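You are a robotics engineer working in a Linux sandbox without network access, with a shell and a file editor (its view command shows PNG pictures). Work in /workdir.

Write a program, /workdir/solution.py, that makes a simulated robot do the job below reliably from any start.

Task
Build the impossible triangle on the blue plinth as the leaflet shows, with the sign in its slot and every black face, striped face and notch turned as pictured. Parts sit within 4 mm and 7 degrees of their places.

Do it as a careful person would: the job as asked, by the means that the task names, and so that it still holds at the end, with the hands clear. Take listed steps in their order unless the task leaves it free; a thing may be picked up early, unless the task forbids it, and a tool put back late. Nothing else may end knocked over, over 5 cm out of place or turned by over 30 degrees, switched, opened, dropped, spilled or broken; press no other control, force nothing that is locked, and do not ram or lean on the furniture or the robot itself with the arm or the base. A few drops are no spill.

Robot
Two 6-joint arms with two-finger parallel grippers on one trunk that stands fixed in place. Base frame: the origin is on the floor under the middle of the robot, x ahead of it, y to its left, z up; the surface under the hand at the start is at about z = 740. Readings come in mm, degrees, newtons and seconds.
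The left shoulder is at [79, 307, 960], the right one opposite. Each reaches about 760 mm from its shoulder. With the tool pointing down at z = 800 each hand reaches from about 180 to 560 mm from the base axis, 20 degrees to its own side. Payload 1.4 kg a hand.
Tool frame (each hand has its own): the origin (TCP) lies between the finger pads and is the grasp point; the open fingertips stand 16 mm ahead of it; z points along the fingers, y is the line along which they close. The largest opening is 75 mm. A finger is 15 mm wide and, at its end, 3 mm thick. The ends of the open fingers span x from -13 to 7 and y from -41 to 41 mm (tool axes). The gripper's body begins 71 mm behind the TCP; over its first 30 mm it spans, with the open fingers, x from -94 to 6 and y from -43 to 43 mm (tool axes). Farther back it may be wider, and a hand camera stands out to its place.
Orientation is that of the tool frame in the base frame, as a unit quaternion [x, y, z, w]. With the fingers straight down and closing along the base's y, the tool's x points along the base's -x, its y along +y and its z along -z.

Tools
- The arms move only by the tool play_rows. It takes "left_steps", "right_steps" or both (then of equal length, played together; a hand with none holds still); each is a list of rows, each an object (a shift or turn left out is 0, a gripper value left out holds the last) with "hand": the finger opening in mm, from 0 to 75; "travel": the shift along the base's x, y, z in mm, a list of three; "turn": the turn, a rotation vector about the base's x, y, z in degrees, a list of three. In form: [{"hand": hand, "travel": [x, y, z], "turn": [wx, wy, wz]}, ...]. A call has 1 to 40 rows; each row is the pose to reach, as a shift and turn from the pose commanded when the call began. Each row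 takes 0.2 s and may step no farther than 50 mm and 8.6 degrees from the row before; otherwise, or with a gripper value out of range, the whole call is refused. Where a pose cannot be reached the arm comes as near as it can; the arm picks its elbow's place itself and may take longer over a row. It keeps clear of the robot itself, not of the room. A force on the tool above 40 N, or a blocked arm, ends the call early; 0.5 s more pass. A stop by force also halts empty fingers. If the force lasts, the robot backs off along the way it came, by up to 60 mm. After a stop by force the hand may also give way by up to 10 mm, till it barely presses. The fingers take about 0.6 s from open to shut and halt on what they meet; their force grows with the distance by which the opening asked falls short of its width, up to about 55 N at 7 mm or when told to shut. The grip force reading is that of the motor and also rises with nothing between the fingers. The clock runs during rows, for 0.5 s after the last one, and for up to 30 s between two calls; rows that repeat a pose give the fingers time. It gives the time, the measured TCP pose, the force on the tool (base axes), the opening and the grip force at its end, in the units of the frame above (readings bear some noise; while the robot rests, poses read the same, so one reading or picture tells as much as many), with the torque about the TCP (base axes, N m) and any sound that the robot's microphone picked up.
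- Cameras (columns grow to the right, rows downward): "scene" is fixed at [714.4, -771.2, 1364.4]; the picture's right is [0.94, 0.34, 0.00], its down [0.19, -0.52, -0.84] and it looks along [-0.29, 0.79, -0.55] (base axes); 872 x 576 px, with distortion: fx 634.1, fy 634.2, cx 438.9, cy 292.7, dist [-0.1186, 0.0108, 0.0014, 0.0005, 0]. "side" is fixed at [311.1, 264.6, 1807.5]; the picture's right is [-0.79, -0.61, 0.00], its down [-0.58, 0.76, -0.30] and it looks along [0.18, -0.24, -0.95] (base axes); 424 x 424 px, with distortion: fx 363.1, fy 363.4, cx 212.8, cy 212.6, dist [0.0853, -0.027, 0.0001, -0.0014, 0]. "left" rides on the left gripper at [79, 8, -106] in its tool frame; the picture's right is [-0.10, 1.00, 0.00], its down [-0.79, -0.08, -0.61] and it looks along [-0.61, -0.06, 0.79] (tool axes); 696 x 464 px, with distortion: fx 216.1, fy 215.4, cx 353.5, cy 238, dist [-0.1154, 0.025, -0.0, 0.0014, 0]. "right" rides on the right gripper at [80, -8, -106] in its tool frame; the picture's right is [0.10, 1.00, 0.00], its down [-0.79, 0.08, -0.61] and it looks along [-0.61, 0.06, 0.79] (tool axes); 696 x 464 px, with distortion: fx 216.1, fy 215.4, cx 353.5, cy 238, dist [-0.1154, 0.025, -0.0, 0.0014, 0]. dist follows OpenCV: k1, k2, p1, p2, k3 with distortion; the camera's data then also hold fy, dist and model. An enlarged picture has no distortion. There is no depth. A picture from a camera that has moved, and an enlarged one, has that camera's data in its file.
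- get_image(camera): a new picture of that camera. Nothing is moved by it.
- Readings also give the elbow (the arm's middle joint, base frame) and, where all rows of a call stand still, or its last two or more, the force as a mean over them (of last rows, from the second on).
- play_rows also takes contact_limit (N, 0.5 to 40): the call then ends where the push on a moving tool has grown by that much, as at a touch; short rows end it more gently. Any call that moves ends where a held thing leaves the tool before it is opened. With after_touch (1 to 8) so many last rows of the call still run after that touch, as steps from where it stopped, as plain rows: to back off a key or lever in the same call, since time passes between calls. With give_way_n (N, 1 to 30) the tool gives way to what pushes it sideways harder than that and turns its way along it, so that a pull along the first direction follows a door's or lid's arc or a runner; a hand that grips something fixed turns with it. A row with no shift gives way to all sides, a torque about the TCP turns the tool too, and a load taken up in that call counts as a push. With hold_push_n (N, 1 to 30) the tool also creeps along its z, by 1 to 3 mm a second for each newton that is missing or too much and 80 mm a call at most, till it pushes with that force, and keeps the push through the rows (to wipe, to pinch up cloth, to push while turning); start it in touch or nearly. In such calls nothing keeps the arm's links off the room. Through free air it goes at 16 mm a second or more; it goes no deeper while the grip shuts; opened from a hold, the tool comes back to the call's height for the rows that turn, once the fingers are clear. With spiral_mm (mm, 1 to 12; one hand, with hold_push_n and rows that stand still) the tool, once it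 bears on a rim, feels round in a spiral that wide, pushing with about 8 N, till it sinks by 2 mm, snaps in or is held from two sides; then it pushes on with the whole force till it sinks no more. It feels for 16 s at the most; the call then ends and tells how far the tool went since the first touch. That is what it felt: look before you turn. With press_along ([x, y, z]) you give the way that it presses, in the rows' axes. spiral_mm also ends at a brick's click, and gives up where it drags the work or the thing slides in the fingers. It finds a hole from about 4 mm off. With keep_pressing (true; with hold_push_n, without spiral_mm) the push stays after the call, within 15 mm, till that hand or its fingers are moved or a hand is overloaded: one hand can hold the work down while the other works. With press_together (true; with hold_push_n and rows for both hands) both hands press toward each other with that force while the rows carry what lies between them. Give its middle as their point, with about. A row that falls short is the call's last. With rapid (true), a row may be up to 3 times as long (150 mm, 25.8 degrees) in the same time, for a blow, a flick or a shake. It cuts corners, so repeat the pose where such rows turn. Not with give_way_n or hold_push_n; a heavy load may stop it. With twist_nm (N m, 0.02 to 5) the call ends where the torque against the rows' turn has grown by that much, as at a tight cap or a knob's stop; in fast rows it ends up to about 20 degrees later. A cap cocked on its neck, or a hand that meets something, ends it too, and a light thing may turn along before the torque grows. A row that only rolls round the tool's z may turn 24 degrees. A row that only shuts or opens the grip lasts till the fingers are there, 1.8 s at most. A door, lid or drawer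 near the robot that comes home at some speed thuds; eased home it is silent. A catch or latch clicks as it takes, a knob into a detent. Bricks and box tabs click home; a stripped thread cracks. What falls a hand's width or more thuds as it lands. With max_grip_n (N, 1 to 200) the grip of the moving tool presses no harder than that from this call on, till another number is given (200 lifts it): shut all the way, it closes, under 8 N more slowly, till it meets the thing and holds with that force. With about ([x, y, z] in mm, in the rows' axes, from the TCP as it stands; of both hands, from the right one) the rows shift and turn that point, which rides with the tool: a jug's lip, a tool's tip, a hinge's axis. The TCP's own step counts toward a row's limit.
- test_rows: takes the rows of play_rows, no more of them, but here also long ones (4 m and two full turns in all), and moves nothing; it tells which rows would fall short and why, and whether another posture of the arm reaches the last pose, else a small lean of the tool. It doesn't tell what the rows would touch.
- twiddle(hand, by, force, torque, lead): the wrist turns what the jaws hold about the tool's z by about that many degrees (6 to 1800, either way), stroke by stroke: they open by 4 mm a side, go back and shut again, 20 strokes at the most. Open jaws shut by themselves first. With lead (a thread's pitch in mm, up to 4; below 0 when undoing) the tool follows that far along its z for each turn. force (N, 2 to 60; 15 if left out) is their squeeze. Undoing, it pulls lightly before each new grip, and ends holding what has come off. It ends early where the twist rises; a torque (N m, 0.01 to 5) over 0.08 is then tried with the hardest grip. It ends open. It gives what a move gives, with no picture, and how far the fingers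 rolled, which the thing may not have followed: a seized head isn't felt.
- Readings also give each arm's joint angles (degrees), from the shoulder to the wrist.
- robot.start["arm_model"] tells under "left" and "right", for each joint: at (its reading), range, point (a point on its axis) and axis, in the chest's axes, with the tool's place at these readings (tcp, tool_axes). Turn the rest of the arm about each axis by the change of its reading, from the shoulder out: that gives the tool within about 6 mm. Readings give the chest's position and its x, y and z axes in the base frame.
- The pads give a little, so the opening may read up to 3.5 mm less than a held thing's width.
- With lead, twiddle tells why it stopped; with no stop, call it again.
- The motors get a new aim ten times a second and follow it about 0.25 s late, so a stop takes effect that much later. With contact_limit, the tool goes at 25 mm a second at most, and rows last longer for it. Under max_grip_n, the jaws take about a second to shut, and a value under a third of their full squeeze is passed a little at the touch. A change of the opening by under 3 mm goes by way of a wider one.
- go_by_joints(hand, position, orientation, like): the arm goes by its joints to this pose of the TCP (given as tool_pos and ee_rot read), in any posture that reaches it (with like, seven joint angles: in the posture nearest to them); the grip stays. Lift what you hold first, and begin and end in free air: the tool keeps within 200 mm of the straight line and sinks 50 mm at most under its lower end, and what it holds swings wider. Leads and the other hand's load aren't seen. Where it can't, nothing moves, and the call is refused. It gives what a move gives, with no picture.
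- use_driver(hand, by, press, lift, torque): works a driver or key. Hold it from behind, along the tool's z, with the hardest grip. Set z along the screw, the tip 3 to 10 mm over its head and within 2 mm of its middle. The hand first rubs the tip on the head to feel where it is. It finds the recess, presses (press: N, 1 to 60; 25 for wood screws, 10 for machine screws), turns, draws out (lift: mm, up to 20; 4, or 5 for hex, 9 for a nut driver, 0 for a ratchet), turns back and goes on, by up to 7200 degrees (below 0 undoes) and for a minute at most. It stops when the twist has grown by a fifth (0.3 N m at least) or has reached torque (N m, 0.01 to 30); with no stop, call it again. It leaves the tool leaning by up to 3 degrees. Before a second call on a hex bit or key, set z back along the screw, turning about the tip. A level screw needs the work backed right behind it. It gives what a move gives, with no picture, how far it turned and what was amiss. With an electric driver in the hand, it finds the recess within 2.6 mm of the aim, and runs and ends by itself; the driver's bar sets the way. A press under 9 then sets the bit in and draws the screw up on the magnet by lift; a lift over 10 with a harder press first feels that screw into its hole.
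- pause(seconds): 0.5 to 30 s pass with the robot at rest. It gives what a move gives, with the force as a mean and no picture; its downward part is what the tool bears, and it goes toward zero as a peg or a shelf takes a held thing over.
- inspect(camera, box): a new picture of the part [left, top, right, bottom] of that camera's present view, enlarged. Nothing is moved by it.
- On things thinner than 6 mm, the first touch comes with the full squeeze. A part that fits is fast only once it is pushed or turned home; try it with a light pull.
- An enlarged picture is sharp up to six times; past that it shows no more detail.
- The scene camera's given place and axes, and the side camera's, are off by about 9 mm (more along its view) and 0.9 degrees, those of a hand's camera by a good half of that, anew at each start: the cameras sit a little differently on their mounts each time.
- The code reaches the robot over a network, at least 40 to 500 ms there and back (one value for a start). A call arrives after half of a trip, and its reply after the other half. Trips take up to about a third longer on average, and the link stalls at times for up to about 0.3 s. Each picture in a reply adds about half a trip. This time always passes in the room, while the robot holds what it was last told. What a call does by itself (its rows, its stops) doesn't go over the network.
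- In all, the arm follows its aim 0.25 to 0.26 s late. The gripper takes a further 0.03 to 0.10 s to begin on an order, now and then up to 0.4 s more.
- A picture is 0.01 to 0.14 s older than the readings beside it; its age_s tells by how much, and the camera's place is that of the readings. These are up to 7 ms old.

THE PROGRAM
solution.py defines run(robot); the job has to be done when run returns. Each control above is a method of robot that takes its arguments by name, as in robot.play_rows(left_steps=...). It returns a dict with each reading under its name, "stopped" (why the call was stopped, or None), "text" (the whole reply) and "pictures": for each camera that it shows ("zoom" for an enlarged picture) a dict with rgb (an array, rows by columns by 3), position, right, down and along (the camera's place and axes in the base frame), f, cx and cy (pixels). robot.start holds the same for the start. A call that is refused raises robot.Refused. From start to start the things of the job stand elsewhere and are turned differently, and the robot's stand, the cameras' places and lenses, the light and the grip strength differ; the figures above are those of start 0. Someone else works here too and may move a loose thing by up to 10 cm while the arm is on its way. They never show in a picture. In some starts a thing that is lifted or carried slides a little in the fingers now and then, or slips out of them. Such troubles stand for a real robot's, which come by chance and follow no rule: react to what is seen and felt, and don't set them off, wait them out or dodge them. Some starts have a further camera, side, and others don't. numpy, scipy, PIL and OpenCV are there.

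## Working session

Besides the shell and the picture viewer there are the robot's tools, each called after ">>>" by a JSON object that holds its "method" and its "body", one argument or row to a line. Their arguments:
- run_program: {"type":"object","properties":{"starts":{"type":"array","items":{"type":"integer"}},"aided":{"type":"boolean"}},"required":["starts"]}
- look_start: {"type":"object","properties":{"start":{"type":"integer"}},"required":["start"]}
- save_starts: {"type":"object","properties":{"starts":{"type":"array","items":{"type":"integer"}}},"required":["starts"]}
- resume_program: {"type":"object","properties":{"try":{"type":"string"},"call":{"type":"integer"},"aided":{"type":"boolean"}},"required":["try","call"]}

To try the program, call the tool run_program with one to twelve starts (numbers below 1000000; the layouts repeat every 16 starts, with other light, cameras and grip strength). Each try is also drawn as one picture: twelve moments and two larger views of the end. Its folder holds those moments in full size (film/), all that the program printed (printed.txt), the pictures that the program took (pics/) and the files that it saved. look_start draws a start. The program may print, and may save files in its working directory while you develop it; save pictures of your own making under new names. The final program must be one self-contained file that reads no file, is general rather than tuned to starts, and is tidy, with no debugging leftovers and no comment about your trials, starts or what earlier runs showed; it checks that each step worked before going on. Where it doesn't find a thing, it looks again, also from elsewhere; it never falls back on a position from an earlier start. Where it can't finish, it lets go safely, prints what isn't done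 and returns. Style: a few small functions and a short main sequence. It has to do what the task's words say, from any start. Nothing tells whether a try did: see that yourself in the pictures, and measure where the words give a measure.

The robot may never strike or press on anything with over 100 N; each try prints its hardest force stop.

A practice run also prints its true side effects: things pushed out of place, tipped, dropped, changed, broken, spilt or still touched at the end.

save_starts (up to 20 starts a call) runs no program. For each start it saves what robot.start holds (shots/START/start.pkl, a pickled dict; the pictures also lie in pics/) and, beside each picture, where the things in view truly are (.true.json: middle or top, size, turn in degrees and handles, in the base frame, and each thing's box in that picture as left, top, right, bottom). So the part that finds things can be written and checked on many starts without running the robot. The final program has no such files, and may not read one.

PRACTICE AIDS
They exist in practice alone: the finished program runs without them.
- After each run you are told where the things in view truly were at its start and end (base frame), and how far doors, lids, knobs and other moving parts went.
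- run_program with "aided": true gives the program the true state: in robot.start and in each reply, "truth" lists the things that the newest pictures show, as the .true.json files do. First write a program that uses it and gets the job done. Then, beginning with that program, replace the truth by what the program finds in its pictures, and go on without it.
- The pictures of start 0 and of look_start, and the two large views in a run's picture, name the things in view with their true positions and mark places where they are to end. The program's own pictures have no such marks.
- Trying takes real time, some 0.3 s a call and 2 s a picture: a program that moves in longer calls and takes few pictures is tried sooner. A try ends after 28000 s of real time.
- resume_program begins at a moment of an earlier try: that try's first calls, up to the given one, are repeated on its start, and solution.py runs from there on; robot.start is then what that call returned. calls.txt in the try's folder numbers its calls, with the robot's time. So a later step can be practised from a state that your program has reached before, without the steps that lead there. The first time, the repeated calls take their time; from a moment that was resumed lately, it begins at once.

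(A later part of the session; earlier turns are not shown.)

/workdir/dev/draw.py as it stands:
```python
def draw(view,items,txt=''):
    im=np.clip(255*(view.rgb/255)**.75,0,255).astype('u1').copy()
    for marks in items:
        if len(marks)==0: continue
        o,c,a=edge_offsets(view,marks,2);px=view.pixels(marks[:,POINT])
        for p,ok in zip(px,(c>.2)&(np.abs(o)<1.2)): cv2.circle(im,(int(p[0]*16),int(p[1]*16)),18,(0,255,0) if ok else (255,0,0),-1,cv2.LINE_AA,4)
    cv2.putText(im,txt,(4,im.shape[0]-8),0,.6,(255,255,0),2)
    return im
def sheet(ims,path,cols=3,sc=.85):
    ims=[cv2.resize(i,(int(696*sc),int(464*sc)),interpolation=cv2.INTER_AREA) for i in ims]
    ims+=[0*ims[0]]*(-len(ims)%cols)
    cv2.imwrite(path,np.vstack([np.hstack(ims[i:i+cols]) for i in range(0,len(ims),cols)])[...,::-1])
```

>>> {"method": "run_program", "body": {
  "starts": [0,2,6,7,9,12],
  "aided": true
}}

```text
start 0: the program ran to its end; ended at 209 s after 111 calls; force stops 0; side effects: it sign is still touched; picture: runs/015_start0/film.png
truly, at the start (base frame, mm): plinth middle [509.0, 24.0, 752.0], turned -131.0 degrees; plain cube middle [341.0, 303.0, 779.0], turned -113.0 degrees; socket cube middle [535.0, -272.0, 779.0], turned 18.0 degrees; plain cube middle [368.0, 367.0, 779.0], turned -23.0 degrees; plain cube middle [468.0, -294.0, 779.0], turned -72.0 degrees; plain cube middle [405.0, 275.0, 779.0], turned -23.0 degrees; plain cube middle [490.0, -360.0, 779.0], turned -72.0 degrees; plain cube middle [466.0, 249.0, 779.0], turned -113.0 degrees; socket cube middle [433.0, 339.0, 779.0], turned -113.0 degrees; notched cube middle [556.0, -339.0, 779.0], turned -72.0 degrees; title sign middle [610.0, -286.0, 768.0], turned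 -72.0 degrees; cube holder middle [417.0, 308.0, 752.0], turned -113.0 degrees; sign holder middle [544.0, -306.0, 752.0], turned -72.0 degrees
truly, at the end (base frame, mm): plinth middle [479.0, 28.0, 752.0], turned -142.0 degrees; plain cube middle [341.0, 303.0, 779.0], turned -113.0 degrees; socket cube middle [535.0, -272.0, 779.0], turned 18.0 degrees; plain cube middle [368.0, 367.0, 779.0], turned -23.0 degrees; plain cube middle [468.0, -294.0, 779.0], turned -72.0 degrees; plain cube middle [405.0, 275.0, 779.0], turned -23.0 degrees; plain cube middle [489.0, -360.0, 779.0], turned -72.0 degrees; plain cube middle [466.0, 249.0, 779.0], turned -113.0 degrees; socket cube middle [433.0, 339.0, 779.0], turned -113.0 degrees; notched cube middle [556.0, -339.0, 779.0], turned -72.0 degrees; title sign middle [484.0, -51.0, 798.0], turned -140.0 degrees; cube holder middle [417.0, 308.0, 752.0], turned -113.0 degrees; sign holder middle [544.0, -306.0, 752.0], turned -72.0 degrees; leaflet middle [823.0, 142.0, 873.0], turned -105.0 degrees
EXC Trouble('the sign does not go in') 209.2

start 2: the program ran to its end; ended at 428 s after 272 calls; force stops 0; side effects: it cube4 is still touched; picture: runs/015_start2/film.png
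truly, at the start (base frame, mm): plinth middle [551.0, -6.0, 752.0], turned -135.0 degrees; plain cube middle [385.0, 185.0, 779.0], turned -55.0 degrees; socket cube middle [546.0, -268.0, 779.0], turned -26.0 degrees; plain cube middle [345.0, 242.0, 779.0], turned 35.0 degrees; plain cube middle [483.0, -237.0, 779.0], turned -116.0 degrees; plain cube middle [442.0, 225.0, 779.0], turned 35.0 degrees; plain cube middle [453.0, -300.0, 779.0], turned -116.0 degrees; plain cube middle [497.0, 264.0, 779.0], turned -55.0 degrees; socket cube middle [402.0, 282.0, 779.0], turned -55.0 degrees; notched cube middle [516.0, -331.0, 779.0], turned -116.0 degrees; title sign middle [591.0, -328.0, 768.0], turned -116.0 degrees; cube holder middle [421.0, 253.0, 752.0], turned -55.0 degrees; sign holder middle [529.0, -298.0, 752.0], turned -116.0 degrees
truly, at the end (base frame, mm): plinth middle [425.0, 8.0, 752.0], turned -125.0 degrees; plain cube middle [409.0, 100.0, 779.0], turned -125.0 degrees; socket cube middle [546.0, -268.0, 779.0], turned -26.0 degrees; plain cube middle [345.0, 242.0, 779.0], turned 35.0 degrees; plain cube middle [483.0, -237.0, 779.0], turned -116.0 degrees; plain cube middle [472.0, 46.0, 809.0], turned 56.0 degrees; plain cube middle [452.0, -300.0, 779.0], turned -116.0 degrees; plain cube middle [517.0, 24.0, 779.0], turned -126.0 degrees; socket cube middle [333.0, -8.0, 779.0], turned -124.0 degrees; notched cube middle [515.0, -330.0, 779.0], turned -116.0 degrees; title sign middle [452.0, -69.0, 768.0], turned -125.0 degrees; cube holder middle [420.0, 253.0, 752.0], turned -55.0 degrees; sign holder middle [529.0, -298.0, 752.0], turned -116.0 degrees; leaflet middle [824.0, -13.0, 873.0], turned -97.0 degrees
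EXC Trouble('the plain cube does not go in') 428.0

start 6: the program ran to its end; ended at 617 s after 377 calls; force stops 0; side effects: none; picture: runs/015_start6/film.png
truly, at the start (base frame, mm): plinth middle [522.0, -6.0, 752.0], turned -150.0 degrees; plain cube middle [402.0, 350.0, 779.0], turned -111.0 degrees; socket cube middle [503.0, -271.0, 779.0], turned 3.0 degrees; plain cube middle [427.0, 415.0, 779.0], turned -21.0 degrees; plain cube middle [434.0, -274.0, 779.0], turned -87.0 degrees; plain cube middle [467.0, 325.0, 779.0], turned -21.0 degrees; plain cube middle [437.0, -344.0, 779.0], turned -87.0 degrees; plain cube middle [530.0, 301.0, 779.0], turned -111.0 degrees; socket cube middle [492.0, 390.0, 779.0], turned -111.0 degrees; notched cube middle [507.0, -341.0, 779.0], turned -87.0 degrees; title sign middle [572.0, -303.0, 768.0], turned -87.0 degrees; sign holder middle [503.0, -306.0, 752.0], turned -87.0 degrees; cube holder middle [478.0, 358.0, 752.0], turned -111.0 degrees
truly, at the end (base frame, mm): plinth middle [515.0, 0.0, 752.0], turned -151.0 degrees; plain cube middle [540.0, 90.0, 779.0], turned -151.0 degrees; socket cube middle [425.0, 26.0, 823.0], turned 29.0 degrees; plain cube middle [583.0, 13.0, 779.0], turned -151.0 degrees; plain cube middle [464.0, 47.0, 779.0], turned -151.0 degrees; plain cube middle [562.0, 52.0, 779.0], turned -149.0 degrees; plain cube middle [502.0, 69.0, 779.0], turned 28.0 degrees; plain cube middle [604.0, -25.0, 779.0], turned -152.0 degrees; socket cube middle [425.0, 26.0, 779.0], turned -151.0 degrees; notched cube middle [425.0, 26.0, 867.0], turned -151.0 degrees; title sign middle [505.0, -81.0, 768.0], turned -151.0 degrees; cube holder middle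 [477.0, 358.0, 752.0], turned -111.0 degrees; sign holder middle [503.0, -306.0, 752.0], turned -87.0 degrees
ran to end, robot time 616.6 real 958 cpu 28

start 7: the program ran to its end; ended at 495 s after 296 calls; force stops 0; side effects: it cube3 is still touched; it cube5 is still touched; picture: runs/015_start7/film.png
truly, at the start (base frame, mm): plinth middle [548.0, 52.0, 752.0], turned -153.0 degrees; plain cube middle [418.0, 292.0, 779.0], turned -118.0 degrees; socket cube middle [389.0, -189.0, 779.0], turned 12.0 degrees; plain cube middle [451.0, 354.0, 779.0], turned -28.0 degrees; plain cube middle [321.0, -204.0, 779.0], turned -78.0 degrees; plain cube middle [480.0, 259.0, 779.0], turned -28.0 degrees; plain cube middle [336.0, -273.0, 779.0], turned -78.0 degrees; plain cube middle [539.0, 228.0, 779.0], turned -118.0 degrees; socket cube middle [512.0, 321.0, 779.0], turned -118.0 degrees; notched cube middle [404.0, -258.0, 779.0], turned -78.0 degrees; title sign middle [462.0, -209.0, 768.0], turned -78.0 degrees; sign holder middle [394.0, -224.0, 752.0], turned -78.0 degrees; cube holder middle [494.0, 291.0, 752.0], turned -118.0 degrees
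truly, at the end (base frame, mm): plinth middle [438.0, 54.0, 752.0], turned -130.0 degrees; plain cube middle [431.0, 148.0, 779.0], turned -130.0 degrees; socket cube middle [389.0, -189.0, 779.0], turned 12.0 degrees; plain cube middle [532.0, 62.0, 779.0], turned -130.0 degrees; plain cube middle [402.0, 113.0, 779.0], turned -131.0 degrees; plain cube middle [464.0, 119.0, 779.0], turned -130.0 degrees; plain cube middle [410.0, 120.0, 830.0], turned 61.0 degrees; plain cube middle [498.0, 90.0, 779.0], turned -130.0 degrees; socket cube middle [345.0, 47.0, 779.0], turned -130.0 degrees; notched cube middle [403.0, -258.0, 779.0], turned -78.0 degrees; title sign middle [458.0, -25.0, 768.0], turned -130.0 degrees; cube holder middle [494.0, 291.0, 752.0], turned -118.0 degrees; sign holder middle [394.0, -224.0, 752.0], turned -78.0 degrees; leaflet middle [849.0, 140.0, 873.0], turned -92.0 degrees
EXC Trouble('the right arm was stopped: stopped in row 9 (right hand): the arm was blocked (hand on something outside); the commanded pose is now the measured one') 494.9

start 9: the program ran to its end; ended at 284 s after 162 calls; force stops 0; side effects: it cube0 is still touched; picture: runs/015_start9/film.png
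truly, at the start (base frame, mm): plinth middle [533.0, 17.0, 752.0], turned -131.0 degrees; plain cube middle [499.0, 304.0, 779.0], turned -53.0 degrees; socket cube middle [477.0, -248.0, 779.0], turned 32.0 degrees; plain cube middle [457.0, 360.0, 779.0], turned 37.0 degrees; plain cube middle [417.0, -285.0, 779.0], turned -58.0 degrees; plain cube middle [555.0, 346.0, 779.0], turned 37.0 degrees; plain cube middle [454.0, -344.0, 779.0], turned -58.0 degrees; plain cube middle [608.0, 386.0, 779.0], turned -53.0 degrees; socket cube middle [513.0, 402.0, 779.0], turned -53.0 degrees; notched cube middle [513.0, -307.0, 779.0], turned -58.0 degrees; title sign middle [552.0, -242.0, 768.0], turned -58.0 degrees; sign holder middle [493.0, -279.0, 752.0], turned -58.0 degrees; cube holder middle [532.0, 373.0, 752.0], turned -53.0 degrees
truly, at the end (base frame, mm): plinth middle [438.0, 12.0, 752.0], turned -134.0 degrees; plain cube middle [427.0, 105.0, 813.0], turned -132.0 degrees; socket cube middle [345.0, 10.0, 779.0], turned 46.0 degrees; plain cube middle [457.0, 360.0, 779.0], turned 37.0 degrees; plain cube middle [417.0, -285.0, 779.0], turned -58.0 degrees; plain cube middle [555.0, 345.0, 779.0], turned 37.0 degrees; plain cube middle [454.0, -344.0, 779.0], turned -58.0 degrees; plain cube middle [608.0, 386.0, 779.0], turned -53.0 degrees; socket cube middle [513.0, 402.0, 779.0], turned -53.0 degrees; notched cube middle [513.0, -307.0, 779.0], turned -58.0 degrees; title sign middle [453.0, -69.0, 768.0], turned 46.0 degrees; cube holder middle [532.0, 372.0, 752.0], turned -53.0 degrees; sign holder middle [493.0, -279.0, 752.0], turned -58.0 degrees; leaflet middle [829.0, 93.0, 873.0], turned -91.0 degrees
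EXC Trouble('the plain cube does not go in') 284.2

start 12: the program ran to its end; ended at 485 s after 236 calls; force stops 0; side effects: none; picture: runs/015_start12/film.png
truly, at the start (base frame, mm): plinth middle [520.0, 9.0, 752.0], turned -125.0 degrees; plain cube middle [528.0, 287.0, 779.0], turned -60.0 degrees; socket cube middle [431.0, -292.0, 779.0], turned 20.0 degrees; plain cube middle [493.0, 347.0, 779.0], turned 30.0 degrees; plain cube middle [365.0, -316.0, 779.0], turned -70.0 degrees; plain cube middle [589.0, 322.0, 779.0], turned 30.0 degrees; plain cube middle [388.0, -382.0, 779.0], turned -70.0 degrees; plain cube middle [647.0, 356.0, 779.0], turned -60.0 degrees; socket cube middle [554.0, 382.0, 779.0], turned -60.0 degrees; notched cube middle [454.0, -358.0, 779.0], turned -70.0 degrees; title sign middle [505.0, -303.0, 768.0], turned -70.0 degrees; sign holder middle [440.0, -326.0, 752.0], turned -70.0 degrees; cube holder middle [569.0, 351.0, 752.0], turned -60.0 degrees
truly, at the end (base frame, mm): plinth middle [510.0, 13.0, 752.0], turned -124.0 degrees; plain cube middle [493.0, 105.0, 779.0], turned -125.0 degrees; socket cube middle [419.0, -4.0, 779.0], turned 56.0 degrees; plain cube middle [602.0, 31.0, 779.0], turned 56.0 degrees; plain cube middle [444.0, 32.0, 779.0], turned 56.0 degrees; plain cube middle [565.0, 56.0, 779.0], turned 55.0 degrees; plain cube middle [468.0, 69.0, 779.0], turned 55.0 degrees; plain cube middle [529.0, 80.0, 779.0], turned -125.0 degrees; socket cube middle [419.0, -4.0, 823.0], turned -124.0 degrees; notched cube middle [454.0, -358.0, 779.0], turned -70.0 degrees; title sign middle [538.0, -64.0, 768.0], turned 56.0 degrees; sign holder middle [440.0, -326.0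, 752.0], turned -70.0 degrees; cube holder middle [568.0, 351.0, 752.0], turned -60.0 degrees; leaflet middle [855.0, -74.0, 873.0], turned -103.0 degrees
EXC Trouble('no hand can bring a notched cube to its place') 484.6
```

```bash
cd /workdir; dev/L 015_start6 | grep -v " land " | cut -d' ' -f4- | sed 's/ from.*to / /; s/cpu.*//' | head -130
```

```text
p2 GRASP sign right merit -17.3 lean 20 w 50.0 [48.0 66.0 4.0] 
p6 held 49.0 [-1.5 -0.0 -0.4 -0.2 -0.2 0.1]
p9 WAY [1 1] outward 1
p10 slide c [-12.9 -2.6 0.3] tilt [4.2 9.7 -0.1] dq [-0.0 0.6 0.2 -0.0 0.3] elb 60
p11 slide c [0.4 1.1 -4.0] tilt [4.3 9.5 -0.1] dq [-0.5 0.7 1.2 1.4 1.7] elb 68
p13 WAY [1 -1] outward -1
p14 slide c [-15.3 -0.7 -2.2] tilt [4.6 9.7 -0.0] dq [-0.0 0.2 1.2 -0.3 -0.3] elb 63
p15 slide c [-7.3 -0.3 -3.8] tilt [6.0 9.9 -0.2] dq [0.1 0.5 1.5 3.1 -1.1] elb 70
p16 slide c [0.4 -0.6 -3.9] tilt [4.5 10.1 0.3] dq [0.2 0.9 1.0 3.0 -1.3] elb 71
p17 press c [0.3 0.0 -12.9] tilt [-0.4 0.7 -0.3] dq [0.0 0.5 1.1 -0.2 -0.8] elb 59
p18 placed [0.3 0.3 -0.3 0.2 0.4 0.4]
p18 GRASP socket cube left merit -9.6 lean 20 w 32.0 [66.0 -66.0 28.0] 
p24 held 31.5 [-1.0 -0.1 -0.8 -0.1 0.0 -0.1]
p28 WAY [-1 -1] outward -1
p29 slide c [-3.2 0.6 -1.2] tilt [7.8 7.0 0.1] dq [0.1 0.4 0.2 -0.0 0.0] elb 92
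p30 slide c [0.2 1.1 -2.1] tilt [7.4 7.4 -0.0] dq [-0.5 0.5 0.3 0.6 1.3] elb 93
p31 press c [-0.0 0.7 -13.9] tilt [0.3 0.1 0.8] dq [0.2 0.6 0.1 0.3 0.6] elb 87
p34 dragged [0.6 -3.5 0.0 0.0 0.0 -0.9]
p35 placed [0.0 0.1 -0.2 -0.1 -0.1 0.4]
p35 GRASP plain cube left merit -9.1 lean 15 w 32.0 [-66.0 -66.0 28.0] 
p41 held 31.2 [-0.1 -0.2 -0.4 0.1 -0.1 0.5]
p45 WAY [-1 -1] outward -1
p46 slide c [-3.5 -1.1 -1.3] tilt [7.9 7.3 0.1] dq [0.1 0.4 0.3 -0.1 0.1] elb 102
p47 slide c [0.1 1.2 -3.5] tilt [7.9 7.6 0.1] dq [-0.5 0.2 0.5 0.7 1.5] elb 102
p50 WAY [1 -1] outward -1
p51 slide c [-4.4 -4.5 -0.8] tilt [7.9 8.1 -0.1] dq [0.2 0.6 0.3 0.7 -0.2] elb 108
p52 slide c [0.2 2.3 -4.1] tilt [7.6 7.8 0.1] dq [0.3 0.7 0.7 3.3 -1.1] elb 109
p55 WAY [-1 -1] outward -1
p56 slide c [-2.7 -1.4 -0.4] tilt [7.7 7.4 -0.1] dq [0.1 0.3 0.2 0.0 -0.0] elb 103
p57 slide c [0.4 1.9 -4.2] tilt [7.8 7.5 -0.3] dq [-0.3 0.2 0.4 1.9 1.8] elb 104
p59 WAY [1 -1] outward -1
p60 slide c [-5.0 -5.8 -0.6] tilt [8.1 8.2 -0.1] dq [0.0 0.6 0.3 0.9 -0.3] elb 108
p61 slide c [-2.5 -2.0 -1.2] tilt [7.8 8.3 0.4] dq [0.4 1.0 0.8 3.6 -1.2] elb 109
p62 slide c [0.1 1.8 -5.2] tilt [7.3 7.3 -0.8] dq [0.4 0.8 0.8 3.8 -1.5] elb 109
p65 WAY [1 1] outward 1
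p66 slide c [-4.9 -2.8 0.3] tilt [8.1 7.9 -0.1] dq [0.2 0.3 0.4 -0.3 -0.3] elb 88
p67 slide c [-2.8 -1.8 0.2] tilt [7.6 7.9 0.4] dq [0.6 0.9 -0.0 -2.5 -1.8] elb 88
p68 slide c [0.1 -2.0 -1.4] tilt [7.7 8.1 0.2] dq [0.7 0.7 -0.4 -3.1 -2.8] elb 88
p69 slide c [0.2 -2.0 -2.1] tilt [7.7 8.0 0.1] dq [0.3 0.4 -0.8 -3.8 -1.5] elb 88
p70 slide c [0.2 -1.9 -2.5] tilt [7.7 7.7 0.3] dq [0.4 0.1 -0.8 -4.4 -1.3] elb 88
p72 WAY [-1 1] outward 1
p73 slide c [-2.0 -2.1 -0.1] tilt [7.8 7.4 -0.0] dq [0.2 0.8 0.1 0.0 0.3] elb 84
p74 slide c [0.3 -1.6 -5.2] tilt [7.4 7.8 0.3] dq [-0.3 0.5 -0.8 -2.1 0.8] elb 83
p75 slide c [0.3 -1.6 -4.7] tilt [7.9 8.0 0.3] dq [-0.0 0.3 -0.5 -3.2 0.6] elb 82
p76 slide c [0.1 -1.8 -5.1] tilt [8.2 8.1 0.4] dq [0.1 -0.1 -0.2 -4.1 0.6] elb 81
p77 slide c [0.2 -1.8 -5.2] tilt [7.7 7.2 1.0] dq [0.1 0.3 -1.1 -3.8 0.2] elb 80
p78 WAY [-1 -1] outward -1
p79 slide c [-2.7 -3.8 -0.9] tilt [7.9 7.6 0.3] dq [0.1 0.6 0.6 0.2 0.2] elb 103
p80 slide c [-1.5 -2.7 -1.2] tilt [8.2 7.8 -0.2] dq [-0.4 0.8 1.3 1.4 2.5] elb 104
p81 slide c [0.3 -0.1 -1.6] tilt [8.1 7.7 -0.0] dq [-0.6 1.0 1.0 2.1 3.3] elb 104
p82 press c [0.2 1.8 -13.2] tilt [0.4 0.3 0.6] dq [0.1 1.1 0.0 -0.0 0.8] elb 97
p83 placed [-0.3 -1.0 0.9 -0.5 0.1 0.6]
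p83 GRASP plain cube left merit -10.7 lean 30 w 32.0 [-66.0 66.0 28.0] 
p89 held 31.0 [-0.7 -0.1 -2.5 -0.3 0.0 0.5]
p92 WAY [-1 -1] outward -1
p93 slide c [-2.1 -2.5 -0.9] tilt [8.0 7.7 0.1] dq [0.1 0.7 0.7 0.5 0.3] elb 80
p94 slide c [-1.6 -2.4 -1.1] tilt [8.1 7.8 -0.1] dq [-0.5 0.6 2.0 1.7 2.0] elb 80
p95 slide c [0.4 0.3 -7.1] tilt [7.7 6.3 -1.1] dq [-0.4 0.9 0.8 2.4 2.2] elb 82
p96 press c [0.1 -0.2 -13.6] tilt [0.4 -1.0 -1.7] dq [0.1 1.3 0.1 -0.5 0.4] elb 73
p97 placed [0.3 -0.4 0.3 -0.1 0.2 -1.3]
p97 GRASP plain cube left merit -10.2 lean 20 w 32.0 [-66.0 22.0 28.0] 
p100 held 31.3 [-0.3 3.1 -2.2 0.1 0.4 2.0]
p104 WAY [-1 -1] outward -1
p105 slide c [-1.6 0.7 -1.7] tilt [7.6 7.1 0.4] dq [0.2 0.5 -0.1 0.3 -0.1] elb 88
p106 slide c [0.1 0.6 -3.3] tilt [7.7 7.4 -0.2] dq [-0.4 0.2 0.8 0.9 1.4] elb 88
p107 press c [0.1 -0.1 -13.7] tilt [0.3 -0.4 -1.2] dq [0.2 0.7 -0.2 -0.2 0.6] elb 77
p108 placed [0.1 0.0 0.4 0.6 -0.1 -0.7]
p108 GRASP plain cube left merit -10.2 lean 15 w 32.0 [-66.0 -22.0 28.0] 
p112 held 31.2 [-1.4 -0.2 -0.7 -1.3 0.4 0.6]
p115 WAY [1 -1] outward -1
p116 slide c [-3.6 -2.3 -0.9] tilt [7.6 7.2 0.2] dq [0.1 0.3 0.6 0.1 -0.1] elb 100
p117 slide c [-2.5 -1.6 -1.1] tilt [7.8 7.9 0.5] dq [0.4 0.7 1.3 2.8 -1.6] elb 101
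p118 slide c [0.5 2.8 -3.3] tilt [7.4 7.2 -0.7] dq [0.6 0.9 0.7 3.8 -2.1] elb 102
p121 WAY [-1 -1] outward -1
p122 slide c [-1.8 -2.1 -0.6] tilt [7.6 7.7 0.2] dq [0.1 0.4 0.0 0.4 0.1] elb 99
p123 slide c [0.0 -0.4 -1.0] tilt [7.9 7.7 0.2] dq [-0.5 0.4 1.1 1.8 1.7] elb 99
p124 press c [-0.5 1.9 -13.0] tilt [1.0 0.4 0.7] dq [0.1 0.6 0.1 -0.3 0.7] elb 89
p125 placed [0.1 -0.3 0.6 0.8 0.0 1.3]
p125 GRASP plain cube right merit -12.0 lean 20 w 32.0 [-22.0 -66.0 28.0] 
p130 held 31.1 [1.0 -0.1 0.3 -0.1 -0.4 -0.3]
p132 WAY [-1 -1] outward -1
p133 slide c [-3.4 -2.2 -1.5] tilt [7.7 7.6 0.0] dq [0.0 0.8 0.4 0.7 0.3] elb 91
p134 slide c [-0.6 0.1 -3.7] tilt [8.3 7.9 0.1] dq [-0.4 0.9 1.0 2.6 1.9] elb 92
p135 press c [-0.8 -0.3 -13.9] tilt [-0.5 0.1 -1.4] dq [0.1 1.0 -0.0 0.1 0.6] elb 80
p136 placed [0.1 0.0 0.4 -0.1 0.8 -1.7]
p136 GRASP plain cube right merit -12.2 lean 15 w 32.0 [22.0 -66.0 28.0] 
p141 held 30.9 [-1.0 0.1 -1.1 -0.1 -0.5 -0.1]
p144 WAY [1 -1] outward -1
p145 slide c [-1.3 -3.9 -1.3] tilt [7.2 8.0 -0.0] dq [0.0 0.4 0.4 0.1 -0.3] elb 103
p146 slide c [-0.4 -2.6 -1.7] tilt [7.7 8.3 -0.1] dq [0.4 0.7 1.1 2.8 -1.4] elb 104
p147 slide c [0.6 0.7 -3.2] tilt [7.6 7.6 0.2] dq [0.7 0.6 0.7 2.0 -1.9] elb 104
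p148 press c [0.4 0.6 -13.9] tilt [-0.2 0.6 0.3] dq [0.2 0.6 -0.3 0.9 -0.4] elb 91
p151 dragged [3.3 -6.6 0.0 0.0 0.0 1.2]
p152 placed [1.1 -0.1 2.0 -0.3 0.8 -0.0]
p152 GRASP socket cube right merit -10.2 lean 20 w 32.0 [66.0 -66.0 72.0] 
p155 held 31.6 [-0.2 -0.0 -2.0 0.2 0.1 0.1]
p157 WAY [-1 -1] outward -1
p158 slide c [-2.6 -2.6 -1.7] tilt [9.9 10.1 0.2] dq [0.1 0.6 0.7 0.9 0.4] elb 95
p159 slide c [-2.2 -2.3 -1.7] tilt [9.7 9.8 -0.0] dq [-0.3 1.0 1.1 3.8 1.3] elb 96
p160 slide c [0.6 0.4 -5.6] tilt [9.0 9.4 -0.1] dq [-0.4 0.8 1.3 4.0 1.5] elb 97
p161 press c [-0.6 0.2 -14.1] tilt [-0.2 -0.1 -0.5] dq [0.1 0.8 0.2 0.7 0.7] elb 77
p162 placed [0.2 0.1 0.1 -0.4 0.0 -0.3]
p162 GRASP notched cube right merit -17.2 lean 15 w 32.0 [66.0 -66.0 116.0] 
p165 held 30.8 [-0.4 -0.0 -0.7 -0.3 0.2 -0.1]
p169 WAY [1 1] outward -1
p170 slide c [0.5 0.2 -2.9] tilt [11.1 11.4 -0.2] dq [0.0 0.3 0.1 0.2 0.1] elb 88
p171 press c [-0.1 0.1 -11.7] tilt [-0.6 -0.2 0.6] dq [0.1 0.8 -0.7 0.5 0.3] elb 61
p172 placed [0.2 0.1 0.4 0.1 0.5 0.1]
p172 END
```

```bash
cd /workdir && dev/L 015_start9 | cut -d' ' -f4- | sed 's/ from.*to / /; s/cpu.*//' | head -62
```

```text
p2 GRASP sign right merit -15.5 lean 30 w 6.0 [48.0 66.0 4.0] 
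p6 held 5.2 [-1.9 0.1 -1.1 -0.3 -0.1 -0.0]
p8 land c [-14.9 -3.0 6.6] tilt [4.7 9.8 0.5] dq [0.1 0.1 0.1 -0.1 0.0] elb 68
p8 WAY [-1 -1] outward -1
p9 slide c [-11.0 -0.4 -3.8] tilt [4.1 9.9 -0.2] dq [0.0 0.7 0.6 0.1 0.2] elb 68
p10 slide c [-1.5 0.1 -6.8] tilt [4.7 10.2 0.3] dq [-0.4 0.3 1.5 2.1 1.9] elb 73
p11 press c [-1.6 0.1 -14.9] tilt [1.4 0.6 -0.4] dq [0.1 1.0 0.5 1.2 1.1] elb 75
p12 placed [0.5 0.2 -0.1 -0.7 -0.5 0.2]
p12 GRASP socket cube right merit -9.6 lean 20 w 32.0 [66.0 -66.0 28.0] 
p17 held 31.5 [-0.9 0.1 -1.3 -0.1 -0.0 -0.1]
p19 land c [-4.1 -1.1 7.2] tilt [8.0 7.5 0.1] dq [0.2 0.0 0.1 -0.1 0.1] elb 88
p20 land c [-0.7 -3.5 3.7] tilt [7.3 7.9 -0.3] dq [0.2 -0.1 -0.2 -0.2 -0.0] elb 88
p21 land c [-4.0 -2.3 3.6] tilt [7.8 7.9 -0.2] dq [0.2 -0.5 -0.1 0.1 -0.0] elb 88
p21 WAY [-1 -1] outward -1
p22 slide c [1.0 -2.9 -1.2] tilt [7.0 7.3 -0.2] dq [0.2 0.4 0.0 0.2 0.1] elb 89
p23 slide c [0.1 0.7 -1.9] tilt [7.8 7.9 -0.1] dq [-0.4 0.3 0.7 1.2 1.7] elb 90
p24 press c [-0.2 0.1 -14.3] tilt [0.2 0.6 -0.9] dq [0.2 0.5 -0.1 0.6 0.7] elb 80
p27 dragged [-1.2 2.6 0.0 0.0 0.0 1.1]
p28 placed [0.3 -0.0 0.7 -0.1 0.4 -0.5]
p28 GRASP plain cube left merit -9.4 lean 15 w 32.0 [-66.0 -66.0 28.0] 
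p31 held 31.5 [1.5 0.0 -0.9 -0.9 0.5 0.4]
p33 land c [-6.2 -0.8 2.8] tilt [8.5 7.1 -0.2] dq [0.2 0.2 -0.2 -0.2 0.0] elb 101
p34 land c [-3.1 -2.6 2.2] tilt [8.1 7.4 0.2] dq [0.2 -0.3 -0.2 0.1 -0.1] elb 101
p35 land c [-4.3 -2.0 3.0] tilt [8.1 7.3 -0.0] dq [0.2 -0.6 -0.2 -0.0 -0.1] elb 101
p35 WAY [-1 -1] outward -1
p36 slide c [-3.0 0.0 -1.1] tilt [7.6 7.5 -0.1] dq [0.2 0.3 -0.1 0.4 -0.0] elb 102
p37 slide c [0.3 1.6 -2.3] tilt [8.0 7.7 -0.7] dq [-0.3 0.2 0.4 0.4 1.6] elb 102
p38 land c [-8.2 -4.9 9.5] tilt [7.7 8.3 -0.4] dq [0.3 0.0 -0.0 0.3 0.2] elb 108
p39 land c [-5.7 -3.2 6.3] tilt [7.9 8.0 -0.1] dq [0.2 -0.0 -0.2 0.3 0.1] elb 109
p39 WAY [1 -1] outward -1
p40 slide c [-3.8 -2.7 -0.8] tilt [7.8 7.7 0.0] dq [0.2 0.6 0.3 0.8 -0.1] elb 109
p41 slide c [-2.7 -1.5 -1.0] tilt [7.9 8.1 -0.0] dq [0.3 0.8 1.4 3.4 -1.0] elb 110
p42 slide c [0.6 2.0 -2.3] tilt [7.6 7.7 -0.3] dq [0.5 1.1 1.0 4.4 -1.2] elb 110
p43 land c [-2.7 -3.8 7.9] tilt [8.0 7.8 -0.5] dq [0.1 0.3 -0.6 0.4 0.0] elb 86
p43 WAY [1 1] outward 1
p44 slide c [-4.3 -2.6 0.7] tilt [8.0 7.2 0.2] dq [0.0 0.6 0.4 0.0 -0.3] elb 86
p45 slide c [-2.3 -1.7 0.5] tilt [7.6 7.9 0.4] dq [0.8 1.4 -0.2 -1.7 -2.0] elb 84
p46 slide c [0.3 -2.0 -3.6] tilt [7.3 8.2 -0.1] dq [0.9 1.0 -0.5 -1.9 -2.8] elb 85
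p47 slide c [0.8 -1.8 -4.5] tilt [7.0 8.5 -0.0] dq [0.6 0.3 -0.6 -3.4 -1.7] elb 84
p48 slide c [0.8 -1.8 -4.8] tilt [7.4 8.4 -0.1] dq [0.7 0.0 -0.5 -4.3 -1.5] elb 85
p49 land c [-4.1 -7.1 7.8] tilt [8.4 7.9 -0.4] dq [0.2 0.1 -0.1 0.1 -0.0] elb 101
p50 land c [-5.2 0.2 2.5] tilt [8.3 6.9 -0.5] dq [0.2 -0.4 -0.3 -0.0 -0.1] elb 102
p51 land c [-2.4 -3.8 5.1] tilt [7.8 7.8 -0.2] dq [0.2 -0.4 -0.2 0.1 -0.0] elb 102
p51 WAY [-1 -1] outward -1
p52 slide c [-2.7 -1.3 -0.8] tilt [7.5 7.6 0.1] dq [0.2 0.5 -0.2 0.7 0.0] elb 104
p53 slide c [-0.2 2.0 -2.1] tilt [7.9 7.7 -0.0] dq [-0.4 0.4 0.6 1.5 2.0] elb 104
p54 land c [-8.6 -4.4 6.5] tilt [8.3 8.0 0.5] dq [0.2 -0.1 -0.2 0.2 0.1] elb 109
p55 land c [-4.6 -1.9 5.7] tilt [7.3 7.3 -0.8] dq [0.3 -0.2 -0.2 -0.1 0.3] elb 109
p55 WAY [1 -1] outward -1
p56 slide c [-3.7 -2.6 -0.7] tilt [7.7 7.9 0.1] dq [0.2 0.5 0.2 0.6 -0.1] elb 110
p57 slide c [0.7 2.1 -2.7] tilt [7.2 7.9 -0.2] dq [0.4 0.9 0.5 3.4 -0.3] elb 112
p58 land c [-4.5 -1.8 9.4] tilt [8.1 7.3 0.1] dq [0.1 0.2 -0.4 0.4 -0.1] elb 87
p58 WAY [1 1] outward 1
p59 slide c [-4.3 -2.9 0.5] tilt [7.8 7.5 0.2] dq [0.1 0.7 0.2 0.2 -0.4] elb 87
p60 slide c [-2.6 -1.8 0.2] tilt [7.7 7.7 0.5] dq [0.8 1.6 -0.6 -1.3 -2.1] elb 87
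p61 slide c [-1.1 -2.1 -0.0] tilt [7.8 8.1 0.3] dq [0.9 1.2 -0.1 -2.6 -3.2] elb 86
p62 slide c [0.8 -2.2 -3.5] tilt [7.6 8.3 -0.1] dq [0.5 0.4 -0.7 -3.4 -1.8] elb 86
p63 slide c [0.7 -2.1 -3.9] tilt [7.6 7.9 0.3] dq [0.5 0.5 -1.0 -3.7 -1.7] elb 86
p64 land c [-5.3 -6.2 7.9] tilt [8.5 8.0 -0.4] dq [0.3 0.3 -0.4 0.3 0.1] elb 102
p65 land c [-3.8 -0.2 2.0] tilt [8.2 7.1 0.2] dq [0.2 -0.4 -0.3 -0.0 0.0] elb 103
p66 land c [-4.1 -3.8 4.9] tilt [8.2 7.5 0.0] dq [0.2 -0.5 -0.2 0.1 0.1] elb 103
p66 WAY [-1 -1] outward -1
```

```bash
cd /workdir && grep -E " p(4[1-7]|77|82) " runs/015_start6/log.txt | sed -E 's/ +/ /g; s/\[ /[/g' | cut -d' ' -f4- | cut -c1-120; python3 dev/show.py 015_start6 77 82 015_start9 37 48; cat dev/crop.py | head -30
```

```text
p41 fit 1454 200 252 0.79 [0.0 0.6 0.2 -0.2 -0.0 -0.1]
p41 fit 424 83 108 0.77 [0.2 -0.1 0.3 0.1 0.0 -0.4]
p41 held 31.2 [-0.1 -0.2 -0.4 0.1 -0.1 0.5]
p42 fit 1120 243 260 0.93 [-3.3 -2.1 2.6 -0.6 -0.7 0.6]
p42 fit 424 90 122 0.74 [-0.3 0.3 0.3 0.1 -0.0 -0.1]
p42 fit 424 91 123 0.74 [-0.2 0.2 0.1 0.0 0.1 -0.1]
p43 fit 1120 251 270 0.93 [0.7 -0.5 -0.4 -0.0 -0.2 0.2]
p43 fit 424 90 122 0.74 [0.0 -0.0 -0.0 -0.0 0.0 -0.0]
p43 fit 424 92 124 0.74 [0.1 -0.1 -0.1 -0.1 0.2 0.0]
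p43 land c [-1.2 -4.7 8.5] tilt [8.0 7.9 -0.2] dq [0.2 0.2 -0.1 0.1 0.2] elb 100
p44 fit 1120 242 258 0.94 [-0.3 -0.4 0.2 0.0 -0.0 -0.0]
p44 fit 424 89 123 0.72 [-0.3 0.3 0.2 0.2 0.3 -0.2]
p44 fit 424 89 123 0.72 [0.1 -0.1 -0.1 -0.0 0.1 -0.0]
p44 land c [-2.8 -1.0 3.9] tilt [8.0 6.9 0.2] dq [0.1 -0.1 -0.2 -0.0 -0.1] elb 101
p45 fit 1120 245 260 0.94 [-0.0 -0.2 0.0 -0.0 0.0 -0.0]
p45 fit 424 90 122 0.74 [-0.2 0.1 0.0 0.4 -0.1 -0.3]
p45 fit 424 90 123 0.73 [0.4 -0.4 -0.3 -0.2 -0.2 0.2]
p45 land c [-3.2 -2.4 4.4] tilt [7.7 7.3 -0.4] dq [0.1 -0.3 -0.2 0.0 0.0] elb 101
p45 WAY [-1 -1] outward -1
p46 fit 1120 240 254 0.94 [0.4 0.8 -0.2 0.0 0.1 0.1]
p46 fit 424 87 118 0.74 [0.1 -0.0 0.1 -0.1 0.0 0.1]
p46 fit 424 87 118 0.74 [0.4 -0.4 -0.2 -0.6 -0.2 0.4]
p46 slide c [-3.5 -1.1 -1.3] tilt [7.9 7.3 0.1] dq [0.1 0.4 0.3 -0.1 0.1] elb 102
p47 fit 1120 234 251 0.93 [0.8 1.7 -1.1 0.3 -0.1 0.1]
p47 fit 424 89 116 0.77 [0.0 -0.0 0.0 -0.1 -0.0 0.1]
p47 fit 424 90 117 0.77 [0.4 -0.4 -0.3 -0.5 -0.3 0.3]
p47 slide c [0.1 1.2 -3.5] tilt [7.9 7.6 0.1] dq [-0.5 0.2 0.5 0.7 1.5] elb 102
p77 fit 1120 227 245 0.93 [2.8 -1.5 0.2 -0.0 -0.0 -1.2]
p77 fit 424 91 122 0.75 [0.0 -0.1 0.0 -0.0 -0.0 0.0]
p77 fit 424 86 117 0.74 [0.7 -1.1 -0.9 -0.3 -0.5 -0.3]
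p77 slide c [0.2 -1.8 -5.2] tilt [7.7 7.2 1.0] dq [0.1 0.3 -1.1 -3.8 0.2] elb 80
p82 fit 1120 222 235 0.94 [-1.6 -2.6 0.8 -0.3 0.5 -0.5]
p82 fit 424 90 114 0.79 [0.0 -0.0 -0.0 -0.1 -0.0 0.1]
p82 fit 424 82 111 0.74 [0.8 -1.1 -0.7 -0.5 -0.6 -0.4]
p82 press c [0.2 1.8 -13.2] tilt [0.4 0.3 0.6] dq [0.1 1.1 0.0 -0.0 0.8] elb 97
import sys,pickle,glob,os
exec('\n'.join(open(f).read() for f in sorted(glob.glob('src/[1-3]0*.py'))+['dev/draw.py']))
ims=[]
for a in sys.argv[1:]:
    run,n,x,y,w=a.split(',');run='runs/'+run;n,x,y,w=int(n),int(x),int(y),int(w);k=600/w
    p=pickle.load(open(f'{run}/d/{n:03d}.pic','rb'));p['rgb']=cv2.imdecode(p['rgb'],1);v=View(p,camera_pose(p))
    A=np.array([[k,0,300-k*x],[0,k,300-k*y]]);im=cv2.warpAffine((255*(p['rgb']/255)**.6).astype('u1'),A,(600,600),flags=2)
    if os.path.exists(f'{run}/d/{n:03d}.fit') and not os.environ.get('RAW'):
      o=open(f'{run}/d/{n:03d}.fit','rb')
      while o.peek(1):
        f=pickle.load(o);C=np.eye(4);C[:3,:3]=f['axes'].T;C[:3,3]=f['eye']
        for q in v.pixels(moved(camera_pose(p)@inv(C),f['marks'][:,0].astype(float)))*k+A[:,2]: cv2.circle(im,(int(q[0]*16),int(q[1]*16)),20,(0,255,0),-1,cv2.LINE_AA,4)
    ims.append(im)
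ims+=[0*ims[0]]*(-len(ims)%min(3,len(ims)))
cv2.imwrite('view/a.png',np.vstack([np.hstack(ims[i:i+3]) for i in range(0,len(ims),3)])[...,::-1])
```

View /workdir/view/a.png

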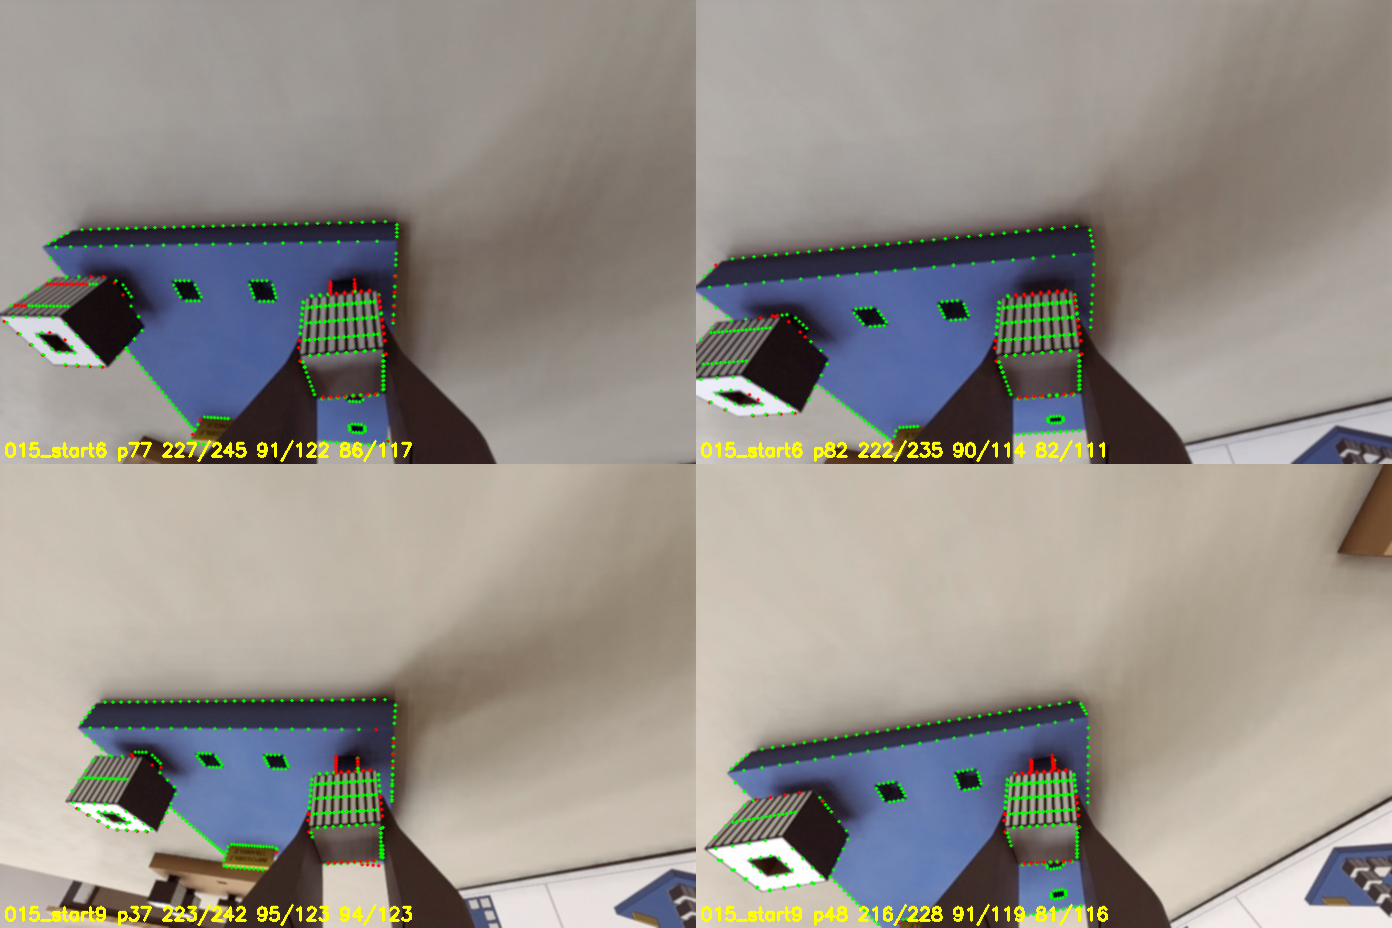

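```bash
cd /workdir && python3 dev/crop.py 015_start6,77,345,335,140 015_start6,42,345,335,140 015_start9,48,345,345,140
```

```text
(no output)
```

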